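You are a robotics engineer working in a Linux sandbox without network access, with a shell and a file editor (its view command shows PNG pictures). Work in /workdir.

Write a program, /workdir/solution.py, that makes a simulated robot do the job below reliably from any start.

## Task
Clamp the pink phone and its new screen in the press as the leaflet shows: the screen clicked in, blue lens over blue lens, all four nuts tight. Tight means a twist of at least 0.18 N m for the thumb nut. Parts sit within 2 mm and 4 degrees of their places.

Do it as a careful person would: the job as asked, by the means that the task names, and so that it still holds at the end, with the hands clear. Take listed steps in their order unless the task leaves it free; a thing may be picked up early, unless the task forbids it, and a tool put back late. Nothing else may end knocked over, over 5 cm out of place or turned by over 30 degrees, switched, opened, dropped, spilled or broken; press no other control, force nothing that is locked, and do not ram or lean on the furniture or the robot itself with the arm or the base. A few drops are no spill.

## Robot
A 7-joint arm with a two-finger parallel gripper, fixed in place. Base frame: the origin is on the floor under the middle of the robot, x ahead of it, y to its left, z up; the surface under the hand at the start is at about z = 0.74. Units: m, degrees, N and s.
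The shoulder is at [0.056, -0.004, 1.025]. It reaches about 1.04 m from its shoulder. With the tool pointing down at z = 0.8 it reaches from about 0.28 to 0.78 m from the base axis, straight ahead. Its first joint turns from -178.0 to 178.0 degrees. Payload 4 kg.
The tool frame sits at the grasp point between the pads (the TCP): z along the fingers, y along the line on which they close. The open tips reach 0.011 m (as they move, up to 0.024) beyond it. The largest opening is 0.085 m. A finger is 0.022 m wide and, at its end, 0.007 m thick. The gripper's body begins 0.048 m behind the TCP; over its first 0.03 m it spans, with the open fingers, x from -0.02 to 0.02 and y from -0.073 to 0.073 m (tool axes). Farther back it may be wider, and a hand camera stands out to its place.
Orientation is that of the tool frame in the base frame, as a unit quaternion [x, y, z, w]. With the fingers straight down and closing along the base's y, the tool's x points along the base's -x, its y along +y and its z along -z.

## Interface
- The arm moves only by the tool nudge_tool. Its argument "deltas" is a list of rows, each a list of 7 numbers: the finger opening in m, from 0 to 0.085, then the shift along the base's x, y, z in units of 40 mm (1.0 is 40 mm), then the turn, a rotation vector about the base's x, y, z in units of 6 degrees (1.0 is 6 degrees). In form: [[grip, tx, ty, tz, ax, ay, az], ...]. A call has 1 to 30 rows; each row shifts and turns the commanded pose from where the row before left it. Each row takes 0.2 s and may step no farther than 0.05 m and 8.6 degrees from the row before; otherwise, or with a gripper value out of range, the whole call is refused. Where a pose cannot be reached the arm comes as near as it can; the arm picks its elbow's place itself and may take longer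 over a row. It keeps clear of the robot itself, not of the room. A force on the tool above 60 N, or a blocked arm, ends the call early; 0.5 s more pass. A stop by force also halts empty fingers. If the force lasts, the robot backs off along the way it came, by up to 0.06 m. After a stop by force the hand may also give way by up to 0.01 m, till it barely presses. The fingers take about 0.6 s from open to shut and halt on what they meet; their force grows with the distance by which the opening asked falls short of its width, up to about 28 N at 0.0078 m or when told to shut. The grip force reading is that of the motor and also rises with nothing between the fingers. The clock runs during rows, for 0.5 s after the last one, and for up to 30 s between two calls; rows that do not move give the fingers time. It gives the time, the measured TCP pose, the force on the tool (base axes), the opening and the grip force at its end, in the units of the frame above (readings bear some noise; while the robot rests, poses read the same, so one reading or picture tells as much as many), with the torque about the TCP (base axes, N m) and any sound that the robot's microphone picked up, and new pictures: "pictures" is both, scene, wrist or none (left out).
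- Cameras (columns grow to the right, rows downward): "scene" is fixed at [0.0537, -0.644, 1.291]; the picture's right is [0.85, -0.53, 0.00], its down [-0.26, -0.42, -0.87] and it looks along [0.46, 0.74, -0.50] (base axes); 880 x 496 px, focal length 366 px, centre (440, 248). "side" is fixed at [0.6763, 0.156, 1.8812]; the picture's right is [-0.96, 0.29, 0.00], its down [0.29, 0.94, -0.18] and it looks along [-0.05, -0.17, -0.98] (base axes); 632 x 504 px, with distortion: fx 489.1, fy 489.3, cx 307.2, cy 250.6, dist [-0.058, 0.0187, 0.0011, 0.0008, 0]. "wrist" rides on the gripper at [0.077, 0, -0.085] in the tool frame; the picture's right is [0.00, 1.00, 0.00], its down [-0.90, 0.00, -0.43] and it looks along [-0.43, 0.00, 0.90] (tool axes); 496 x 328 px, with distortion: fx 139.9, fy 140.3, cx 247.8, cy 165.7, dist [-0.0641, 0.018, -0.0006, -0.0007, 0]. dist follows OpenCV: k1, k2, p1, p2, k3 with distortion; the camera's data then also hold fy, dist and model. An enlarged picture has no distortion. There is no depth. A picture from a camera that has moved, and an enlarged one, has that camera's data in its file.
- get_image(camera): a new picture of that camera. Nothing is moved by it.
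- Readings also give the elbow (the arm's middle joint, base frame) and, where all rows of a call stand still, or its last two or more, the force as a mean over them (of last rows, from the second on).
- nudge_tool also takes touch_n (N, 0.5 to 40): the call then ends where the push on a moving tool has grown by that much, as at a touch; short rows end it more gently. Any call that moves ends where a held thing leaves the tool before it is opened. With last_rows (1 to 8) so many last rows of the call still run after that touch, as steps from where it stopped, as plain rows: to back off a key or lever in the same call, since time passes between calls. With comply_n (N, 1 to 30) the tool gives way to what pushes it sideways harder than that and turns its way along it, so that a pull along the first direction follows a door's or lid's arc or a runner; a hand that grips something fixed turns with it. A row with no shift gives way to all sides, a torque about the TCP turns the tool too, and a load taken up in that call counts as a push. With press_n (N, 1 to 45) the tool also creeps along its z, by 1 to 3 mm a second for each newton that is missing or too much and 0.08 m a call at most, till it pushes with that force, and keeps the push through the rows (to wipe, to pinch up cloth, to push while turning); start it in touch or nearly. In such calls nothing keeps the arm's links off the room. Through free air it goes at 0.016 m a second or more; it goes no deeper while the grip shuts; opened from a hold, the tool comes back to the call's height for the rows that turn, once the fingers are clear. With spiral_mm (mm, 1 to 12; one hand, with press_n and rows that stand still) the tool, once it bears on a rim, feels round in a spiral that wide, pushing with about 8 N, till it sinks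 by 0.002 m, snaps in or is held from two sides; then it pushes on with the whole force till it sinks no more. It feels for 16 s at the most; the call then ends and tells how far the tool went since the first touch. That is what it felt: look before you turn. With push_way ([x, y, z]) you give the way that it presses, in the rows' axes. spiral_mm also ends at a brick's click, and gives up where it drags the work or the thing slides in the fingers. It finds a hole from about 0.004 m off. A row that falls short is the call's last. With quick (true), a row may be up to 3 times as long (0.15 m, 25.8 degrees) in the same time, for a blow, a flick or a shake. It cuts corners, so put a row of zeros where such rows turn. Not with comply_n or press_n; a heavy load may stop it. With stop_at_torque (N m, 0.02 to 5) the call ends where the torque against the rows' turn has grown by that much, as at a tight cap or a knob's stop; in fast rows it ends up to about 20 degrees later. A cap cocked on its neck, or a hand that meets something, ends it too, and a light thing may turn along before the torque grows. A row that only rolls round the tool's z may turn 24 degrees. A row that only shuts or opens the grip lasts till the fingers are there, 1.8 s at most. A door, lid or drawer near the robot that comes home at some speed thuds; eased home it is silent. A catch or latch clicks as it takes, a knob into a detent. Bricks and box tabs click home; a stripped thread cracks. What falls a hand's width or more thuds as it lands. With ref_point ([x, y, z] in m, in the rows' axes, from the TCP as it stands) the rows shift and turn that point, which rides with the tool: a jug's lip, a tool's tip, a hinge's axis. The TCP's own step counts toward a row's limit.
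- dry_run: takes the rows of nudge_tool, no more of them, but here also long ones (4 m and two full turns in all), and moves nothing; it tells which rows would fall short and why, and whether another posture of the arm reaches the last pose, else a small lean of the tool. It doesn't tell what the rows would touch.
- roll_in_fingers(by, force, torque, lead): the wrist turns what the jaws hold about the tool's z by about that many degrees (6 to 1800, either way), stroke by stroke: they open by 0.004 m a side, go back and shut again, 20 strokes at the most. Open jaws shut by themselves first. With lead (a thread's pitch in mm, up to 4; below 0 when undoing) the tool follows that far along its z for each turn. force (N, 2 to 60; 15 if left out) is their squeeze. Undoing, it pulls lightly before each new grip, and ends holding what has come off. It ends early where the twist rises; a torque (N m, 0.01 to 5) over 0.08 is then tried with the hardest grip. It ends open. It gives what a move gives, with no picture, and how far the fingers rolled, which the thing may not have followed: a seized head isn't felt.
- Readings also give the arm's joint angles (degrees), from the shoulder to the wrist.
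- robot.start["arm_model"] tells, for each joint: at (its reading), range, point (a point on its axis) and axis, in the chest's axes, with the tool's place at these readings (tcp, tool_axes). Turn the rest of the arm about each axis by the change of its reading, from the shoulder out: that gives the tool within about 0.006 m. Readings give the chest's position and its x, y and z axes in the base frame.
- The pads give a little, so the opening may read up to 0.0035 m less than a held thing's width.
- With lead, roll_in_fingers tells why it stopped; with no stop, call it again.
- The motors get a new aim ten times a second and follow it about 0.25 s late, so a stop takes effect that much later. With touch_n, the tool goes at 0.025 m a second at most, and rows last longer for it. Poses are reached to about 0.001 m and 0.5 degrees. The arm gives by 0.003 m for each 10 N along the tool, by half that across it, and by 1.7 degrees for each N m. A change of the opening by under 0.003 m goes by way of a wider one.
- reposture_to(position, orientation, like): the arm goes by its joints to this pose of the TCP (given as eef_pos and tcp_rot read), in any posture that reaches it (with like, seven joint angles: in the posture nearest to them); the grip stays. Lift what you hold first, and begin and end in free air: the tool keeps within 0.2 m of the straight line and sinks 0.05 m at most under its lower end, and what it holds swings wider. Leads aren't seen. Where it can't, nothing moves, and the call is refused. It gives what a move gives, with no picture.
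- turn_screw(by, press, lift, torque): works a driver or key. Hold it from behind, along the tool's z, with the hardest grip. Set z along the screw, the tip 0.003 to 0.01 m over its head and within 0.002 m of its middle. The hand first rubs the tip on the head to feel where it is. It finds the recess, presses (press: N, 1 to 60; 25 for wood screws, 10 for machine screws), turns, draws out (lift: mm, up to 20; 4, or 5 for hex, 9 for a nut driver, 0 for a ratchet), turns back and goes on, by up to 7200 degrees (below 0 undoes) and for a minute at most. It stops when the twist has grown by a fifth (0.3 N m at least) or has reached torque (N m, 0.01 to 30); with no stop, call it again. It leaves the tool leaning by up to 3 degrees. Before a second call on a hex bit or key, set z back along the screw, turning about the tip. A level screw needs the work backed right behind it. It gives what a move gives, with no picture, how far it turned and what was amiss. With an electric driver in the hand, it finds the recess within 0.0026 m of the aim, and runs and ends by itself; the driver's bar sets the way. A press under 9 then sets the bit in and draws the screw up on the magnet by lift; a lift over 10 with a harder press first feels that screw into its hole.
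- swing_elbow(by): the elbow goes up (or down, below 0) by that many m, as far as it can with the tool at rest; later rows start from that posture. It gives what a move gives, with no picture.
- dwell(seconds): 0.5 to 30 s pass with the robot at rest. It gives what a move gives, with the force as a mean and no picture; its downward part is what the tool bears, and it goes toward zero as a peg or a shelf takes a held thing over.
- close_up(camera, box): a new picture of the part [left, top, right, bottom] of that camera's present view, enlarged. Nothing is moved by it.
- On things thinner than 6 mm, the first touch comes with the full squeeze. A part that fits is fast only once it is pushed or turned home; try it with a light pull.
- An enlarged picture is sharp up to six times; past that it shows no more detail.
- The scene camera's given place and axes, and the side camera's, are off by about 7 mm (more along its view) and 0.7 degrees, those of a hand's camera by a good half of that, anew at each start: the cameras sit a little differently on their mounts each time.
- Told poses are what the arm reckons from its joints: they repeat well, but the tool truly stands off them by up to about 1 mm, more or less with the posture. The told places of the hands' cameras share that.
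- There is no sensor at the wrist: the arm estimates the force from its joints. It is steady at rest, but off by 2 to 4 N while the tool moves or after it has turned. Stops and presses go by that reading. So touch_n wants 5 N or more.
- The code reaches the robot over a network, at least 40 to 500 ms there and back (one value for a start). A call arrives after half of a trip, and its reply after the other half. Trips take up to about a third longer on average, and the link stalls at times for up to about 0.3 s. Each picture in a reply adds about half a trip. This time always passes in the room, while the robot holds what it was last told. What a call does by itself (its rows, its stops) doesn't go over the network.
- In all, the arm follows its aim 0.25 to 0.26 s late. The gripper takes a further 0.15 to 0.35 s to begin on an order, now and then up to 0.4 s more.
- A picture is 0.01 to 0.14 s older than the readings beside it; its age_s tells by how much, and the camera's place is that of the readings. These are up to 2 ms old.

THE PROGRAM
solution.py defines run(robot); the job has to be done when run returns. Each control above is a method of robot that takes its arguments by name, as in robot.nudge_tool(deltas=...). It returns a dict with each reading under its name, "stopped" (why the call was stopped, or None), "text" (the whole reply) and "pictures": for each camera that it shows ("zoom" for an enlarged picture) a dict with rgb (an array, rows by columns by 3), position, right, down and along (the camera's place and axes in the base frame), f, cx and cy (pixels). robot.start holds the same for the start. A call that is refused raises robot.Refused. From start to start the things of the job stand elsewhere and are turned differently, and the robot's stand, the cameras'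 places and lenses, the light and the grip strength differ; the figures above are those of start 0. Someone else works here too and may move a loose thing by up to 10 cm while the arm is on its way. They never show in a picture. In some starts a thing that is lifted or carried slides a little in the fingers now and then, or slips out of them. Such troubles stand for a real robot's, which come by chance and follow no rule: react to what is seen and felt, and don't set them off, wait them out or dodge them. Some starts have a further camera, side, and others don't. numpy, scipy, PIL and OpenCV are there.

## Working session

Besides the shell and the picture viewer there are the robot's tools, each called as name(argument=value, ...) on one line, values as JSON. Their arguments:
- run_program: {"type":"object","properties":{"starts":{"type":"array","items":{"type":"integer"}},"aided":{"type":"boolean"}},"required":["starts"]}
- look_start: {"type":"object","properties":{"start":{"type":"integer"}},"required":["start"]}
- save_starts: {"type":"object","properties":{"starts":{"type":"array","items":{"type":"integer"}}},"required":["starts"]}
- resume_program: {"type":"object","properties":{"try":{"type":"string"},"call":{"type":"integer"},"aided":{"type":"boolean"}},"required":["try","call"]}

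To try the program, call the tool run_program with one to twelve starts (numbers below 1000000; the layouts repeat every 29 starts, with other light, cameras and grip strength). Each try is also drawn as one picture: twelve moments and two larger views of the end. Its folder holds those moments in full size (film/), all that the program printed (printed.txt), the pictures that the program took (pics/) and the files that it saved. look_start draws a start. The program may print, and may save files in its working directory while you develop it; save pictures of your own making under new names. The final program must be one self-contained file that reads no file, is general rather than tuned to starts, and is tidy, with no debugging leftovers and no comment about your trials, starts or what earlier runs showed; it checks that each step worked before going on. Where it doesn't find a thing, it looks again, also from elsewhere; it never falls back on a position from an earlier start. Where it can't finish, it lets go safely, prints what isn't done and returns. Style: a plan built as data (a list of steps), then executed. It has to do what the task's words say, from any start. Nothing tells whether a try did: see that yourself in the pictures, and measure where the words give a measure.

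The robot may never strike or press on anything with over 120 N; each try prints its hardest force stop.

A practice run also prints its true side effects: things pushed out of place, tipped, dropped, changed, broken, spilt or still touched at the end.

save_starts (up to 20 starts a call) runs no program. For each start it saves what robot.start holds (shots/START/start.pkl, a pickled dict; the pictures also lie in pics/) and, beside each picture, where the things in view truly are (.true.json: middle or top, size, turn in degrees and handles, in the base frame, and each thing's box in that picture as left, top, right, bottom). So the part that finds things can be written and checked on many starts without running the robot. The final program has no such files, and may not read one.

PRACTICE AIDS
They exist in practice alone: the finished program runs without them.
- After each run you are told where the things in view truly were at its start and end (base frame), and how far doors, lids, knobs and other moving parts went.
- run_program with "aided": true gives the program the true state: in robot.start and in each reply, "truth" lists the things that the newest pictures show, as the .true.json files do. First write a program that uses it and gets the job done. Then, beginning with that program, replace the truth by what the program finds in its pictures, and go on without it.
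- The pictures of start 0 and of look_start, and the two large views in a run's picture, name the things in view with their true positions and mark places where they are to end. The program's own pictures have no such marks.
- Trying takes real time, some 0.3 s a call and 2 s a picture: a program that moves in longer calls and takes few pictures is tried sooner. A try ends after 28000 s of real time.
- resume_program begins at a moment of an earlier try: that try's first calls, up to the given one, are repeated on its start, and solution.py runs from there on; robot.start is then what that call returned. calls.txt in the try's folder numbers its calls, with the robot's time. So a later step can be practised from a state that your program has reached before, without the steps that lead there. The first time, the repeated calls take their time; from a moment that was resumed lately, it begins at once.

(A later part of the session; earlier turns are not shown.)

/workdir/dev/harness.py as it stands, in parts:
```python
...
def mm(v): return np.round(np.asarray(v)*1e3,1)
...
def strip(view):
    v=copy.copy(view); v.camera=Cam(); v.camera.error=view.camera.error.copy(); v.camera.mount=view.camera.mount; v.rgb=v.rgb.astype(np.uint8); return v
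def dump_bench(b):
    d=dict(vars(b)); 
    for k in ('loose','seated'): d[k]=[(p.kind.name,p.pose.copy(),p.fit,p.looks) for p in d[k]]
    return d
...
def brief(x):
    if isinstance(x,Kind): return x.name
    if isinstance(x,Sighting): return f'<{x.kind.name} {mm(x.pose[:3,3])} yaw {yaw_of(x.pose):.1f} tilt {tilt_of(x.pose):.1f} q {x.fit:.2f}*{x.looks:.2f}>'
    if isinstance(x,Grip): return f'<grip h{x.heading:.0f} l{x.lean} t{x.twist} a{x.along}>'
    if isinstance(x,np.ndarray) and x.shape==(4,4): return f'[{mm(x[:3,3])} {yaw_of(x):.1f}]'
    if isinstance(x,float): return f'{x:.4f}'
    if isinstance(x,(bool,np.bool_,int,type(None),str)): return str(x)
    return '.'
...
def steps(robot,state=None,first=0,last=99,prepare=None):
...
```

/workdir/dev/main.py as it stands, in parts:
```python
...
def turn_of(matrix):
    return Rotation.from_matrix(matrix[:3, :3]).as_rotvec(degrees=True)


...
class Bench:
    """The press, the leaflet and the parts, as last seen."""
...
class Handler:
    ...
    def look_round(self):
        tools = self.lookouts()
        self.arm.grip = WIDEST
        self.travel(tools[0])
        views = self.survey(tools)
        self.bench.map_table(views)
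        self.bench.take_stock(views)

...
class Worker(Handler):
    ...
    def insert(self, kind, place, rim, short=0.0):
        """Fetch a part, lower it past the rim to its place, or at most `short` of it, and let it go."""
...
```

```bash
cd /workdir; t=runs/019_start0/trace.txt; sed -n '/== 3/,/^205 /p' $t | grep -v "deltas=1 t" | cut -c1-210 | sed -n '16,62p'; grep -n "stock\|phone" $t | cut -c1-200 | head -30
```

```text
125 nudge delta=1 t=220.6 p=[0.639,-0.0292,0.8462] F=[-0.6,2.7,-0.9] w=0.0589 j=[9,48,24,74,-20,62,-74]  
126 nudge delta=1 t=221.4 p=[0.6389,-0.0292,0.8459] F=[-1.6,1.2,-0.6] w=0.0589 j=[9,48,24,74,-20,62,-74]  
 > line_up [[0. 0. 6.] 0.0] 0.0720
127 nudge delta=1 t=222.2 p=[0.6389,-0.0294,0.847] F=[-2.1,2.1,-1.0] w=0.0589 j=[9,48,24,74,-20,62,-74]  
128 close_up [86, 45, 405, 256]
   m019 look_in_hand silicone bed fit=0.18 all=0.37 looks=1.00 d=[-3.4 -0.   0.2] r=[-0.   0.1 -0. ] true-seen=[ -0.1 -15.2   9. ] tilt 1
   m020 look_in_hand silicone bed fit=0.94 all=0.97 looks=1.00 d=[7.8 0.2 8.6] r=[-0. -1.  0.] true-seen=[-0.3 -4.   0.5] tilt 1
   m021 look_in_hand press fit=1.00 all=1.00 looks=1.00 d=[0.1 0.2 0.2] r=[-0. -0.  0.] 
 < line_up [[640.1 -22.4 767. ] -90.1]
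 > line_up [[0. 0. 6.] 0.0] 0.0290
129 nudge delta=6 t=224.5 p=[0.6398,-0.0228,0.7961] F=[0.6,3.6,0.2] w=0.0589 j=[9,52,22,76,-22,56,-72]  
130 close_up [51, 0, 442, 259]
   m022 look_in_hand silicone bed fit=0.46 all=0.79 looks=1.00 d=[0.  0.  0.1] r=[-0. -0.  0.] true-seen=[ 0.2 -4.   0.8] tilt 1
   m023 look_in_hand silicone bed fit=0.94 all=0.97 looks=1.00 d=[4.4 0.1 1.1] r=[-0.   1.4 -0. ] true-seen=[ 0.2  0.3 -0.2] tilt 1
   m024 look_in_hand press fit=1.00 all=1.00 looks=1.00 d=[0.3 0.  0.2] r=[-0.   0.   0.1] 
 < line_up [[639.9 -18.4 765.9] -90.1]
131 nudge delta=2 touch=10 t=225.9 p=[0.6398,-0.0186,0.7915] F=[-1.2,-1.3,-1.5] w=0.0589 j=[10,52,22,77,-22,55,-73]  
132 nudge delta=30 touch=6 t=231.2 p=[0.6397,-0.0191,0.7734] F=[1.2,2.9,1.2] w=0.0589 j=[9,54,22,77,-22,53,-73] row 23: TOUCH 
133 nudge delta=12 touch=6 t=232.9 p=[0.6398,-0.0191,0.7732] F=[-1.2,-1.2,0.3] w=0.0589 j=[9,54,22,77,-22,54,-73] row 5: TOUCH 
134 nudge delta=9 t=235.3 p=[0.6402,-0.0195,0.8005] F=[-1.5,-1.9,-2.4] w=0.0589 j=[10,52,23,76,-21,57,-73]  
 > line_up [[0. 0. 6.] 0.0] 0.0290
135 nudge delta=1 t=236.2 p=[0.6389,-0.0172,0.7935] F=[0.1,-1.4,-1.0] w=0.0589 j=[10,52,22,77,-21,55,-73]  
136 close_up [51, 0, 442, 259]
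   m025 look_in_hand silicone bed fit=1.00 all=1.00 looks=1.00 d=[-0.   0.6  0.3] r=[0.  0.  0.2] true-seen=[-0.5 -0.5  0.1] tilt 0
   m026 look_in_hand silicone bed fit=1.00 all=1.00 looks=1.00 d=[-0.   0.6  0.5] r=[0.  0.1 0.2] true-seen=[-0.5 -0.5 -0.1] tilt 0
   m027 look_in_hand press fit=0.20 all=0.75 looks=1.00 d=[0.  0.2 0.1] r=[ 0.  0. -0.] 
 < line_up [[640.  -18.1 765.9] -90.2]
137 nudge delta=1 touch=10 t=237.4 p=[0.6391,-0.0173,0.7906] F=[-2.3,-0.9,1.0] w=0.0589 j=[10,52,22,77,-21,55,-73]  
138 nudge delta=1 t=238.2 p=[0.6399,-0.0178,0.7915] F=[-1.2,0.3,0.6] w=0.0589 j=[10,52,22,77,-21,55,-73]  
139 nudge delta=1 t=239.2 p=[0.6398,-0.0185,0.7918] F=[-1.9,0.2,-0.1] w=0.0589 j=[10,52,22,76,-21,56,-73]  
140 nudge delta=1 t=240.0 p=[0.6397,-0.0185,0.7919] F=[-2.1,0.8,-0.1] w=0.0589 j=[10,52,22,76,-21,56,-73]  
141 nudge delta=1 t=240.9 p=[0.6399,-0.0176,0.792] F=[-2.5,-0.9,0.8] w=0.0589 j=[10,52,22,77,-21,55,-74]  
142 nudge delta=1 t=241.7 p=[0.6401,-0.0176,0.792] F=[-3.6,-0.4,0.9] w=0.0589 j=[10,52,22,77,-21,55,-74]  
143 nudge delta=1 t=242.5 p=[0.6394,-0.0182,0.7916] F=[-1.8,0.7,0.7] w=0.0589 j=[10,52,22,77,-21,55,-73]  
144 nudge delta=1 t=243.3 p=[0.6409,-0.0186,0.7917] F=[-1.7,-0.3,2.4] w=0.0589 j=[10,52,22,76,-21,55,-73]  
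145 nudge delta=1 t=244.2 p=[0.6403,-0.0179,0.7916] F=[-3.5,-2.7,3.0] w=0.0589 j=[10,52,22,76,-21,55,-73]  
146 nudge delta=30 touch=6 t=249.5 p=[0.6399,-0.0181,0.7731] F=[1.0,3.6,-2.5] w=0.0589 j=[10,54,22,77,-22,53,-73] row 23: TOUCH 
147 nudge delta=12 touch=6 t=251.1 p=[0.6399,-0.0181,0.7731] F=[1.0,-0.8,1.0] w=0.0589 j=[10,54,22,77,-22,53,-73] row 5: TOUCH 
148 nudge delta=2 press=12 spira=3 t=268.3 p=[0.6399,-0.0178,0.7732] F=[-2.1,-8.6,9.9] w=0.0589 j=[10,54,22,76,-22,55,-74]  {'the tool went since the first touch': [-0.0001,0.0003,0.0002]}
149 nudge delta=9 t=270.8 p=[0.6402,-0.0151,0.794] F=[5.3,-4.6,-2.6] w=0.0589 j=[11,53,23,75,-21,57,-76]  
 > line_up [[0. 0. 6.] 0.0] 0.0290
150 nudge delta=1 t=271.6 p=[0.6409,-0.0152,0.7943] F=[5.9,1.0,-4.5] w=0.0589 j=[10,52,22,77,-22,55,-73]  
151 close_up [53, 0, 444, 258]
   m028 look_in_hand silicone bed fit=0.87 all=0.95 looks=1.00 d=[0.3 0.5 0.3] r=[0.  0.  0.1] true-seen=[-0.2 -0.2  0.6] tilt 0
   m029 look_in_hand silicone bed fit=0.88 all=0.95 looks=1.00 d=[0.3 0.5 0.6] r=[0.  0.2 0.1] true-seen=[-0.3 -0.2  0.4] tilt 0
   m030 look_in_hand press fit=0.00 all=0.98 looks=1.00 d=[0.  0.2 0.2] r=[0. 0. 0.] 
 < line_up [[640.  -18.1 766.1] -90.2]
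46:   stock0 cpu 81 missing []
59:     <phone [566.6 168.  748.9] yaw -76.6 tilt 0.0 q 0.81*0.89>
336:   stock1 cpu 21 missing []
344:     <phone [566.4 165.4 749.1] yaw -74.0 tilt 0.0 q 0.96*1.00>
392:== 4 lay in the phone
393: > pick <phone [566.4 165.4 749.1] yaw -74.0 tilt 0.0 q 0.96*1.00> <grip h0 l0.0 t0.0 a0.0>
399:   m048 inspect phone fit=0.52 all=0.60 looks=0.62 d=[-4.6  0.8 -0.4] r=[ 0.  -0.1  0. ] true-seen=[-2.9 -0.  10.3] tilt 0
400:!! lay in the phone: the phone is not where it was seen
425:   stock2 cpu 44 missing []
435:     <phone [565.3 175.6 768.9] yaw -73.3 tilt 0.1 q 0.87*0.42>
436: > pick <phone [565.3 175.6 768.9] yaw -73.3 tilt 0.1 q 0.87*0.42> <grip h0 l0.0 t0.0 a0.0>
442:   m049 inspect phone fit=0.43 all=0.45 looks=0.38 d=[-3.1 -3.3 -0.8] r=[-0.  -0.1 -0.7] true-seen=[ 1.7 -7.6 -9. ] tilt 0
443:!! lay in the phone: the phone is not where it was seen
468:   stock3 cpu 2 missing []
478:     <phone [561.6 170.6 768.7] yaw -72.8 tilt 0.1 q 0.83*1.00>
479: > pick <phone [561.6 170.6 768.7] yaw -72.8 tilt 0.1 q 0.83*1.00> <grip h0 l0.0 t0.0 a0.0>
485:   m050 inspect phone fit=0.49 all=0.65 looks=0.78 d=[ 6.5 -0.4 -4.1] r=[-0.   0.4 -1.2] true-seen=[-0.1  5.7 -5.6] tilt 0
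486:!! lay in the phone: the phone is not where it was seen
511:   stock4 cpu 2 missing []
519:     <phone [562.3 175.6 768.6] yaw -73.2 tilt 0.1 q 0.90*1.00>
522: > pick <phone [562.3 175.6 768.6] yaw -73.2 tilt 0.1 q 0.90*1.00> <grip h0 l0.0 t0.0 a0.0>
528:   m051 inspect phone fit=0.45 all=0.48 looks=0.21 d=[-1.8 -1.1 -0.5] r=[ 0.   0.1 -0.7] true-seen=[ 2.2 -7.  -9.1] tilt 0
529:!! lay in the phone: the phone is not where it was seen
554:   stock5 cpu 2 missing []
564:     <phone [561.5 173.1 768.5] yaw -73.4 tilt 0.1 q 0.70*1.00>
565: > pick <phone [561.5 173.1 768.5] yaw -73.4 tilt 0.1 q 0.70*1.00> <grip h0 l0.0 t0.0 a0.0>
571:   m052 inspect phone fit=0.48 all=0.50 looks=0.33 d=[-4.4  0.5 -0.6] r=[-0.  -0.  -0.6] true-seen=[ 2.3 -7.4 -8.8] tilt 0
572:!! lay in the phone: the phone is not where it was seen
597:   stock6 cpu 42 missing []
607:     <phone [565.3 176.1 769.7] yaw -73.5 tilt 0.1 q 0.84*0.54>
```

```bash
cd /workdir; cat > solution.py <<'EOF'
import sys
sys.path.insert(0,'/workdir/dev')
from harness import *
def run(robot):
    def prepare(w,px):
        def take_stock(self,views):
            pickle.dump(dict(views=[strip(v) for v in views],bench=dump_bench(self),call=px.n),open(f'stock{w.stocks}.pkl','wb')); w.stocks+=1
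        Bench.take_stock=take_stock
    w,px=steps(robot,last=0,prepare=prepare)
    w.look_round()
    b=w.bench; print(brief(b.press),brief(b.leaflet),mm(w.camera.error[:3,3]),np.round(turn_of(w.camera.error),2))
EOF
```

```text
(no output)
```

run_program(starts=[1,2,3,4,5,6,7,8,9,10])

```text
start 1: the program ran to its end; ended at 92 s after 60 calls; force stops 0; side effects: none; picture: runs/020_start1/film.png
truly, at the start (base frame, m): end stop middle [0.815, -0.103, 0.752], turned 171.0 degrees; end stop middle [0.634, 0.558, 0.752], turned -48.0 degrees; silicone bed middle [0.551, 0.394, 0.754], turned -90.0 degrees; pink phone body middle [0.639, 0.393, 0.755], turned -90.0 degrees; pressing pad middle [0.542, -0.065, 0.754], turned -90.0 degrees; pressure plate middle [0.63, -0.065, 0.755], turned -90.0 degrees; cross bar middle [0.696, -0.065, 0.756], turned -90.0 degrees; cross bar middle [0.744, -0.065, 0.756], turned -90.0 degrees; white phone screen middle [0.727, 0.393, 0.752], turned -90.0 degrees; thumb nut middle [0.549, 0.16, 0.747], turned 134.0 degrees; thumb nut middle [0.351, 0.104, 0.747], turned 108.0 degrees; thumb nut middle [0.523, 0.078, 0.747], turned 38.0 degrees; thumb nut middle [0.513, 0.25, 0.747], turned 32.0 degrees; press parts board middle [0.63, -0.065, 0.745], turned -90.0 degrees
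truly, at the end (base frame, m): end stop middle [0.815, -0.103, 0.752], turned 171.0 degrees; end stop middle [0.634, 0.558, 0.752], turned -48.0 degrees; silicone bed middle [0.551, 0.394, 0.754], turned -90.0 degrees; pink phone body middle [0.639, 0.393, 0.755], turned -90.0 degrees; pressing pad middle [0.542, -0.065, 0.754], turned -90.0 degrees; pressure plate middle [0.63, -0.065, 0.755], turned -90.0 degrees; cross bar middle [0.696, -0.065, 0.756], turned -90.0 degrees; cross bar middle [0.744, -0.065, 0.756], turned -90.0 degrees; white phone screen middle [0.727, 0.393, 0.752], turned -90.0 degrees; thumb nut middle [0.549, 0.16, 0.747], turned 134.0 degrees; thumb nut middle [0.351, 0.104, 0.747], turned 108.0 degrees; thumb nut middle [0.523, 0.078, 0.747], turned 38.0 degrees; thumb nut middle [0.513, 0.25, 0.747], turned 32.0 degrees; phone parts board middle [0.639, 0.393, 0.745], turned -90.0 degrees
DONE
real 67s cpu 6s
[[640.1 169.3 753.8] -90.0] [[792.5 169.1 743.6] -90.0] [-3.2  0.3 -3.3] [-0.54 -0.15 -0.05]

start 2: the program ran to its end; ended at 79 s after 60 calls; force stops 0; side effects: none; picture: runs/020_start2/film.png
truly, at the start (base frame, m): end stop middle [0.386, -0.019, 0.752], turned 19.0 degrees; end stop middle [0.767, 0.48, 0.752], turned 119.0 degrees; silicone bed middle [0.475, 0.424, 0.754], turned -90.0 degrees; pink phone body middle [0.563, 0.423, 0.755], turned -90.0 degrees; pressing pad middle [0.548, -0.087, 0.754], turned -95.0 degrees; pressure plate middle [0.636, -0.095, 0.755], turned -95.0 degrees; cross bar middle [0.701, -0.101, 0.756], turned -95.0 degrees; cross bar middle [0.749, -0.105, 0.756], turned -95.0 degrees; white phone screen middle [0.651, 0.423, 0.752], turned -90.0 degrees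; thumb nut middle [0.555, 0.206, 0.747], turned 125.0 degrees; thumb nut middle [0.405, 0.129, 0.747], turned 162.0 degrees; thumb nut middle [0.753, 0.141, 0.747], turned -50.0 degrees; thumb nut middle [0.461, 0.211, 0.747], turned 96.0 degrees; phone parts board middle [0.563, 0.423, 0.745], turned -90.0 degrees
truly, at the end (base frame, m): end stop middle [0.386, -0.019, 0.752], turned 19.0 degrees; end stop middle [0.767, 0.48, 0.752], turned 119.0 degrees; silicone bed middle [0.475, 0.424, 0.754], turned -90.0 degrees; pink phone body middle [0.563, 0.423, 0.755], turned -90.0 degrees; pressing pad middle [0.548, -0.087, 0.754], turned -95.0 degrees; pressure plate middle [0.636, -0.095, 0.755], turned -95.0 degrees; cross bar middle [0.701, -0.101, 0.756], turned -95.0 degrees; cross bar middle [0.749, -0.105, 0.756], turned -95.0 degrees; white phone screen middle [0.651, 0.423, 0.752], turned -90.0 degrees; thumb nut middle [0.555, 0.206, 0.747], turned 125.0 degrees; thumb nut middle [0.405, 0.129, 0.747], turned 162.0 degrees; thumb nut middle [0.753, 0.141, 0.747], turned -50.0 degrees; thumb nut middle [0.461, 0.211, 0.747], turned 96.0 degrees; phone parts board middle [0.563, 0.423, 0.745], turned -90.0 degrees
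DONE
real 57s cpu 5s
[[639.6 169.7 753.6] -89.9] [[793.8 168.6 740.8] -90.1] [  0.3  -3.7 -12. ] [-0.08  0.19 -0.14]

start 3: the program ran to its end; ended at 92 s after 60 calls; force stops 0; side effects: none; picture: runs/020_start3/film.png
truly, at the start (base frame, m): end stop middle [0.541, -0.467, 0.752], turned -5.0 degrees; end stop middle [0.904, 0.267, 0.752], turned 155.0 degrees; silicone bed middle [0.542, 0.193, 0.754], turned -91.0 degrees; pink phone body middle [0.63, 0.191, 0.755], turned -91.0 degrees; pressing pad middle [0.514, -0.279, 0.754], turned -92.0 degrees; pressure plate middle [0.602, -0.283, 0.755], turned -92.0 degrees; cross bar middle [0.668, -0.285, 0.756], turned -92.0 degrees; cross bar middle [0.716, -0.287, 0.756], turned -92.0 degrees; white phone screen middle [0.718, 0.189, 0.752], turned -91.0 degrees; thumb nut middle [0.461, -0.125, 0.747], turned -109.0 degrees; thumb nut middle [0.727, -0.148, 0.747], turned 108.0 degrees; thumb nut middle [0.446, 0.204, 0.747], turned -177.0 degrees; thumb nut middle [0.523, -0.068, 0.747], turned 131.0 degrees; phone parts board middle [0.63, 0.191, 0.745], turned -91.0 degrees
truly, at the end (base frame, m): end stop middle [0.541, -0.467, 0.752], turned -5.0 degrees; end stop middle [0.904, 0.267, 0.752], turned 155.0 degrees; silicone bed middle [0.542, 0.193, 0.754], turned -91.0 degrees; pink phone body middle [0.63, 0.191, 0.755], turned -91.0 degrees; pressing pad middle [0.514, -0.279, 0.754], turned -92.0 degrees; pressure plate middle [0.602, -0.283, 0.755], turned -92.0 degrees; cross bar middle [0.668, -0.285, 0.756], turned -92.0 degrees; cross bar middle [0.716, -0.287, 0.756], turned -92.0 degrees; white phone screen middle [0.718, 0.189, 0.752], turned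 -91.0 degrees; thumb nut middle [0.461, -0.125, 0.747], turned -109.0 degrees; thumb nut middle [0.727, -0.148, 0.747], turned 108.0 degrees; thumb nut middle [0.446, 0.204, 0.747], turned -177.0 degrees; thumb nut middle [0.523, -0.068, 0.747], turned 131.0 degrees; phone parts board middle [0.63, 0.191, 0.745], turned -91.0 degrees
DONE
real 68s cpu 6s
[[640.1 -29.9 754.4] -90.0] [[792.8 -50.4 741.1] -90.3] [  0.7  -2.6 -16.1] [ 0.01  0.02 -0.  ]

start 4: the program ran to its end; ended at 79 s after 60 calls; force stops 0; side effects: none; picture: runs/020_start4/film.png
truly, at the start (base frame, m): end stop middle [0.752, -0.161, 0.752], turned -140.0 degrees; end stop middle [0.707, 0.62, 0.752], turned -86.0 degrees; silicone bed middle [0.538, 0.487, 0.754], turned -104.0 degrees; pink phone body middle [0.623, 0.466, 0.755], turned -104.0 degrees; pressing pad middle [0.541, -0.015, 0.754], turned -87.0 degrees; pressure plate middle [0.629, -0.011, 0.755], turned -87.0 degrees; cross bar middle [0.695, -0.008, 0.756], turned -87.0 degrees; cross bar middle [0.743, -0.006, 0.756], turned -87.0 degrees; white phone screen middle [0.709, 0.445, 0.752], turned -104.0 degrees; thumb nut middle [0.753, 0.241, 0.747], turned -94.0 degrees; thumb nut middle [0.524, 0.238, 0.747], turned -77.0 degrees; thumb nut middle [0.458, 0.148, 0.747], turned -91.0 degrees; thumb nut middle [0.545, -0.157, 0.747], turned 136.0 degrees; press parts board middle [0.629, -0.011, 0.745], turned -87.0 degrees
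truly, at the end (base frame, m): end stop middle [0.752, -0.161, 0.752], turned -140.0 degrees; end stop middle [0.707, 0.62, 0.752], turned -86.0 degrees; silicone bed middle [0.538, 0.487, 0.754], turned -104.0 degrees; pink phone body middle [0.623, 0.466, 0.755], turned -104.0 degrees; pressing pad middle [0.541, -0.015, 0.754], turned -87.0 degrees; pressure plate middle [0.629, -0.011, 0.755], turned -87.0 degrees; cross bar middle [0.695, -0.008, 0.756], turned -87.0 degrees; cross bar middle [0.743, -0.006, 0.756], turned -87.0 degrees; white phone screen middle [0.709, 0.445, 0.752], turned -104.0 degrees; thumb nut middle [0.753, 0.241, 0.747], turned -94.0 degrees; thumb nut middle [0.524, 0.238, 0.747], turned -77.0 degrees; thumb nut middle [0.458, 0.148, 0.747], turned -91.0 degrees; thumb nut middle [0.545, -0.157, 0.747], turned 136.0 degrees; phone parts board middle [0.623, 0.466, 0.745], turned -104.0 degrees
DONE
real 56s cpu 5s
[[640.7 220.  754.4] -89.9] [[793.4 221.4 743.9] -89.9] [-4.8 -0.8 -5.3] [0.05 0.12 0.67]

start 5: the program ran to its end; ended at 104 s after 60 calls; force stops 0; side effects: none; picture: runs/020_start5/film.png
truly, at the start (base frame, m): end stop middle [0.684, -0.318, 0.752], turned -7.0 degrees; end stop middle [0.863, 0.437, 0.752], turned 143.0 degrees; silicone bed middle [0.529, 0.364, 0.754], turned -86.0 degrees; pink phone body middle [0.617, 0.371, 0.755], turned -86.0 degrees; pressing pad middle [0.499, -0.146, 0.754], turned -78.0 degrees; pressure plate middle [0.585, -0.127, 0.755], turned -78.0 degrees; cross bar middle [0.65, -0.114, 0.756], turned -78.0 degrees; cross bar middle [0.697, -0.104, 0.756], turned -78.0 degrees; white phone screen middle [0.705, 0.377, 0.752], turned -86.0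 degrees; thumb nut middle [0.435, 0.026, 0.747], turned -86.0 degrees; thumb nut middle [0.457, 0.129, 0.747], turned 80.0 degrees; thumb nut middle [0.412, 0.139, 0.747], turned 3.0 degrees; thumb nut middle [0.746, 0.182, 0.747], turned -15.0 degrees; phone parts board middle [0.617, 0.371, 0.745], turned -86.0 degrees; press parts board middle [0.585, -0.127, 0.745], turned -78.0 degrees; screen press leaflet middle [0.882, 0.103, 0.873], turned -90.0 degrees
truly, at the end (base frame, m): end stop middle [0.684, -0.318, 0.752], turned -7.0 degrees; end stop middle [0.863, 0.437, 0.752], turned 143.0 degrees; silicone bed middle [0.529, 0.364, 0.754], turned -86.0 degrees; pink phone body middle [0.617, 0.371, 0.755], turned -86.0 degrees; pressing pad middle [0.499, -0.146, 0.754], turned -78.0 degrees; pressure plate middle [0.585, -0.127, 0.755], turned -78.0 degrees; cross bar middle [0.65, -0.114, 0.756], turned -78.0 degrees; cross bar middle [0.697, -0.104, 0.756], turned -78.0 degrees; white phone screen middle [0.705, 0.377, 0.752], turned -86.0 degrees; thumb nut middle [0.435, 0.026, 0.747], turned -86.0 degrees; thumb nut middle [0.457, 0.129, 0.747], turned 80.0 degrees; thumb nut middle [0.412, 0.139, 0.747], turned 3.0 degrees; thumb nut middle [0.746, 0.182, 0.747], turned -15.0 degrees; phone parts board middle [0.617, 0.371, 0.745], turned -86.0 degrees
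DONE
real 67s cpu 5s
[[639.8 120.  754.6] -90.0] [[787.2  99.1 740.6] -90.5] [ 2.9 -2.5  4.5] [-0.   -0.13 -0.33]

start 6: the program ran to its end; ended at 110 s after 60 calls; force stops 0; side effects: none; picture: runs/020_start6/film.png
truly, at the start (base frame, m): end stop middle [0.328, -0.077, 0.752], turned 8.0 degrees; end stop middle [0.723, 0.557, 0.752], turned -43.0 degrees; silicone bed middle [0.46, 0.34, 0.754], turned -104.0 degrees; pink phone body middle [0.545, 0.319, 0.755], turned -104.0 degrees; pressing pad middle [0.541, -0.186, 0.754], turned -96.0 degrees; pressure plate middle [0.629, -0.194, 0.755], turned -96.0 degrees; cross bar middle [0.695, -0.201, 0.756], turned -96.0 degrees; cross bar middle [0.742, -0.205, 0.756], turned -96.0 degrees; white phone screen middle [0.631, 0.298, 0.752], turned -104.0 degrees; thumb nut middle [0.532, 0.009, 0.747], turned -13.0 degrees; thumb nut middle [0.535, 0.063, 0.747], turned 139.0 degrees; thumb nut middle [0.413, 0.138, 0.747], turned -103.0 degrees; thumb nut middle [0.429, -0.132, 0.747], turned -156.0 degrees; press parts board middle [0.629, -0.194, 0.745], turned -96.0 degrees
truly, at the end (base frame, m): end stop middle [0.328, -0.077, 0.752], turned 8.0 degrees; end stop middle [0.723, 0.557, 0.752], turned -43.0 degrees; silicone bed middle [0.46, 0.34, 0.754], turned -104.0 degrees; pink phone body middle [0.545, 0.319, 0.755], turned -104.0 degrees; pressing pad middle [0.541, -0.186, 0.754], turned -96.0 degrees; pressure plate middle [0.629, -0.194, 0.755], turned -96.0 degrees; cross bar middle [0.695, -0.201, 0.756], turned -96.0 degrees; cross bar middle [0.742, -0.205, 0.756], turned -96.0 degrees; white phone screen middle [0.631, 0.298, 0.752], turned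 -104.0 degrees; thumb nut middle [0.532, 0.009, 0.747], turned -13.0 degrees; thumb nut middle [0.535, 0.063, 0.747], turned 139.0 degrees; thumb nut middle [0.413, 0.138, 0.747], turned -103.0 degrees; thumb nut middle [0.429, -0.132, 0.747], turned -156.0 degrees; phone parts board middle [0.545, 0.319, 0.745], turned -104.0 degrees; screen press leaflet middle [0.833, 0.163, 0.873], turned -87.0 degrees
DONE
real 73s cpu 5s
[[639.4  70.5 754.2] -89.8] [[737.2 156.3 741.3] -86.7] [ 2.3  4.5 -3.2] [ 0.29 -0.18 -0.21]

start 7: the program ran to its end; ended at 85 s after 60 calls; force stops 0; side effects: none; picture: runs/020_start7/film.png
truly, at the start (base frame, m): end stop middle [0.782, -0.198, 0.752], turned 178.0 degrees; end stop middle [0.713, 0.57, 0.752], turned 2.0 degrees; silicone bed middle [0.497, 0.405, 0.754], turned -93.0 degrees; pink phone body middle [0.585, 0.4, 0.755], turned -93.0 degrees; pressing pad middle [0.484, -0.085, 0.754], turned -91.0 degrees; pressure plate middle [0.572, -0.087, 0.755], turned -91.0 degrees; cross bar middle [0.638, -0.088, 0.756], turned -91.0 degrees; cross bar middle [0.686, -0.089, 0.756], turned -91.0 degrees; white phone screen middle [0.673, 0.396, 0.752], turned -93.0 degrees; thumb nut middle [0.396, 0.085, 0.747], turned -74.0 degrees; thumb nut middle [0.519, 0.169, 0.747], turned -49.0 degrees; thumb nut middle [0.743, 0.25, 0.747], turned -103.0 degrees; thumb nut middle [0.716, 0.039, 0.747], turned -142.0 degrees; press parts board middle [0.572, -0.087, 0.745], turned -91.0 degrees
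truly, at the end (base frame, m): end stop middle [0.782, -0.198, 0.752], turned 178.0 degrees; end stop middle [0.713, 0.57, 0.752], turned 2.0 degrees; silicone bed middle [0.497, 0.405, 0.754], turned -93.0 degrees; pink phone body middle [0.585, 0.4, 0.755], turned -93.0 degrees; pressing pad middle [0.484, -0.085, 0.754], turned -91.0 degrees; pressure plate middle [0.572, -0.087, 0.755], turned -91.0 degrees; cross bar middle [0.638, -0.088, 0.756], turned -91.0 degrees; cross bar middle [0.686, -0.089, 0.756], turned -91.0 degrees; white phone screen middle [0.673, 0.396, 0.752], turned -93.0 degrees; thumb nut middle [0.396, 0.085, 0.747], turned -74.0 degrees; thumb nut middle [0.519, 0.169, 0.747], turned -49.0 degrees; thumb nut middle [0.743, 0.25, 0.747], turned -103.0 degrees; thumb nut middle [0.716, 0.039, 0.747], turned -142.0 degrees; phone parts board middle [0.585, 0.4, 0.745], turned -93.0 degrees
DONE
real 61s cpu 5s
[[642.1 169.4 755.1] -90.0] [[788.1 166.7 741.9] -90.9] [-3.2 -2.3  5.7] [-0.17  0.22 -0.28]

start 8: the program ran to its end; ended at 88 s after 60 calls; force stops 0; side effects: none; picture: runs/020_start8/film.png
truly, at the start (base frame, m): end stop middle [0.703, -0.26, 0.752], turned -44.0 degrees; end stop middle [0.655, 0.543, 0.752], turned -58.0 degrees; silicone bed middle [0.541, 0.382, 0.754], turned -83.0 degrees; pink phone body middle [0.628, 0.392, 0.755], turned -83.0 degrees; pressing pad middle [0.544, -0.063, 0.754], turned -97.0 degrees; pressure plate middle [0.631, -0.074, 0.755], turned -97.0 degrees; cross bar middle [0.697, -0.082, 0.756], turned -97.0 degrees; cross bar middle [0.744, -0.088, 0.756], turned -97.0 degrees; white phone screen middle [0.716, 0.403, 0.752], turned -83.0 degrees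; thumb nut middle [0.451, 0.493, 0.747], turned 30.0 degrees; thumb nut middle [0.485, 0.164, 0.747], turned -34.0 degrees; thumb nut middle [0.417, 0.368, 0.747], turned 167.0 degrees; thumb nut middle [0.456, 0.047, 0.747], turned 106.0 degrees
truly, at the end (base frame, m): end stop middle [0.703, -0.26, 0.752], turned -44.0 degrees; end stop middle [0.655, 0.543, 0.752], turned -58.0 degrees; silicone bed middle [0.541, 0.382, 0.754], turned -83.0 degrees; pink phone body middle [0.628, 0.392, 0.755], turned -83.0 degrees; pressing pad middle [0.544, -0.063, 0.754], turned -97.0 degrees; pressure plate middle [0.631, -0.074, 0.755], turned -97.0 degrees; cross bar middle [0.697, -0.082, 0.756], turned -97.0 degrees; cross bar middle [0.744, -0.088, 0.756], turned -97.0 degrees; white phone screen middle [0.716, 0.403, 0.752], turned -83.0 degrees; thumb nut middle [0.451, 0.493, 0.747], turned 30.0 degrees; thumb nut middle [0.485, 0.164, 0.747], turned -34.0 degrees; thumb nut middle [0.417, 0.368, 0.747], turned 167.0 degrees; thumb nut middle [0.456, 0.047, 0.747], turned 106.0 degrees; phone parts board middle [0.628, 0.392, 0.745], turned -83.0 degrees
DONE
real 68s cpu 5s
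[[640.4 170.6 754.2] -90.0] [[793.5 170.7 743.7] -89.9] [-3.3  1.5  1.4] [ 0.45  0.29 -0.11]

start 9: the program ran to its end; ended at 87 s after 60 calls; force stops 0; side effects: none; picture: runs/020_start9/film.png
truly, at the start (base frame, m): end stop middle [0.635, -0.358, 0.752], turned 65.0 degrees; end stop middle [0.754, 0.398, 0.752], turned 177.0 degrees; silicone bed middle [0.485, 0.32, 0.754], turned -91.0 degrees; pink phone body middle [0.573, 0.319, 0.755], turned -91.0 degrees; pressing pad middle [0.526, -0.215, 0.754], turned -82.0 degrees; pressure plate middle [0.614, -0.203, 0.755], turned -82.0 degrees; cross bar middle [0.679, -0.194, 0.756], turned -82.0 degrees; cross bar middle [0.727, -0.188, 0.756], turned -82.0 degrees; white phone screen middle [0.661, 0.318, 0.752], turned -91.0 degrees; thumb nut middle [0.439, 0.131, 0.747], turned 77.0 degrees; thumb nut middle [0.526, 0.191, 0.747], turned 31.0 degrees; thumb nut middle [0.499, 0.051, 0.747], turned 53.0 degrees; thumb nut middle [0.728, 0.203, 0.747], turned -131.0 degrees; press parts board middle [0.614, -0.203, 0.745], turned -82.0 degrees
truly, at the end (base frame, m): end stop middle [0.635, -0.358, 0.752], turned 65.0 degrees; end stop middle [0.754, 0.398, 0.752], turned 177.0 degrees; silicone bed middle [0.485, 0.32, 0.754], turned -91.0 degrees; pink phone body middle [0.573, 0.319, 0.755], turned -91.0 degrees; pressing pad middle [0.526, -0.215, 0.754], turned -82.0 degrees; pressure plate middle [0.614, -0.203, 0.755], turned -82.0 degrees; cross bar middle [0.679, -0.194, 0.756], turned -82.0 degrees; cross bar middle [0.727, -0.188, 0.756], turned -82.0 degrees; white phone screen middle [0.661, 0.318, 0.752], turned -91.0 degrees; thumb nut middle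 [0.439, 0.131, 0.747], turned 77.0 degrees; thumb nut middle [0.526, 0.191, 0.747], turned 31.0 degrees; thumb nut middle [0.499, 0.051, 0.747], turned 53.0 degrees; thumb nut middle [0.728, 0.203, 0.747], turned -131.0 degrees; phone parts board middle [0.573, 0.319, 0.745], turned -91.0 degrees
DONE
real 62s cpu 5s
[[640.   70.  754.3] -90.1] [[789.2  -3.5 741.5] -89.6] [ 1.7 -2.5 -1. ] [0.01 0.05 0.03]

start 10: the program ran to its end; ended at 90 s after 60 calls; force stops 0; side effects: none; picture: runs/020_start10/film.png
truly, at the start (base frame, m): end stop middle [0.72, -0.244, 0.752], turned -80.0 degrees; end stop middle [0.747, 0.553, 0.752], turned 11.0 degrees; silicone bed middle [0.531, 0.393, 0.754], turned -88.0 degrees; pink phone body middle [0.619, 0.396, 0.755], turned -88.0 degrees; pressing pad middle [0.549, -0.071, 0.754], turned -91.0 degrees; pressure plate middle [0.637, -0.071, 0.755], turned -91.0 degrees; cross bar middle [0.703, -0.072, 0.756], turned -91.0 degrees; cross bar middle [0.751, -0.072, 0.756], turned -91.0 degrees; white phone screen middle [0.706, 0.399, 0.752], turned -88.0 degrees; thumb nut middle [0.446, 0.245, 0.747], turned -118.0 degrees; thumb nut middle [0.369, 0.333, 0.747], turned 10.0 degrees; thumb nut middle [0.438, -0.023, 0.747], turned 46.0 degrees; thumb nut middle [0.738, 0.055, 0.747], turned -75.0 degrees; phone parts board middle [0.619, 0.396, 0.745], turned -88.0 degrees
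truly, at the end (base frame, m): end stop middle [0.72, -0.244, 0.752], turned -80.0 degrees; end stop middle [0.747, 0.553, 0.752], turned 11.0 degrees; silicone bed middle [0.531, 0.393, 0.754], turned -88.0 degrees; pink phone body middle [0.619, 0.396, 0.755], turned -88.0 degrees; pressing pad middle [0.549, -0.071, 0.754], turned -91.0 degrees; pressure plate middle [0.637, -0.071, 0.755], turned -91.0 degrees; cross bar middle [0.703, -0.072, 0.756], turned -91.0 degrees; cross bar middle [0.751, -0.072, 0.756], turned -91.0 degrees; white phone screen middle [0.706, 0.399, 0.752], turned -88.0 degrees; thumb nut middle [0.446, 0.245, 0.747], turned -118.0 degrees; thumb nut middle [0.369, 0.333, 0.747], turned 10.0 degrees; thumb nut middle [0.438, -0.023, 0.747], turned 46.0 degrees; thumb nut middle [0.738, 0.055, 0.747], turned -75.0 degrees; phone parts board middle [0.619, 0.396, 0.745], turned -88.0 degrees
DONE
real 64s cpu 5s
[[640.3 170.1 754.4] -89.9] [[792.3 146.  741.3] -89.7] [-1.9  1.7 -1.9] [ 0.07 -0.1   0.12]
```

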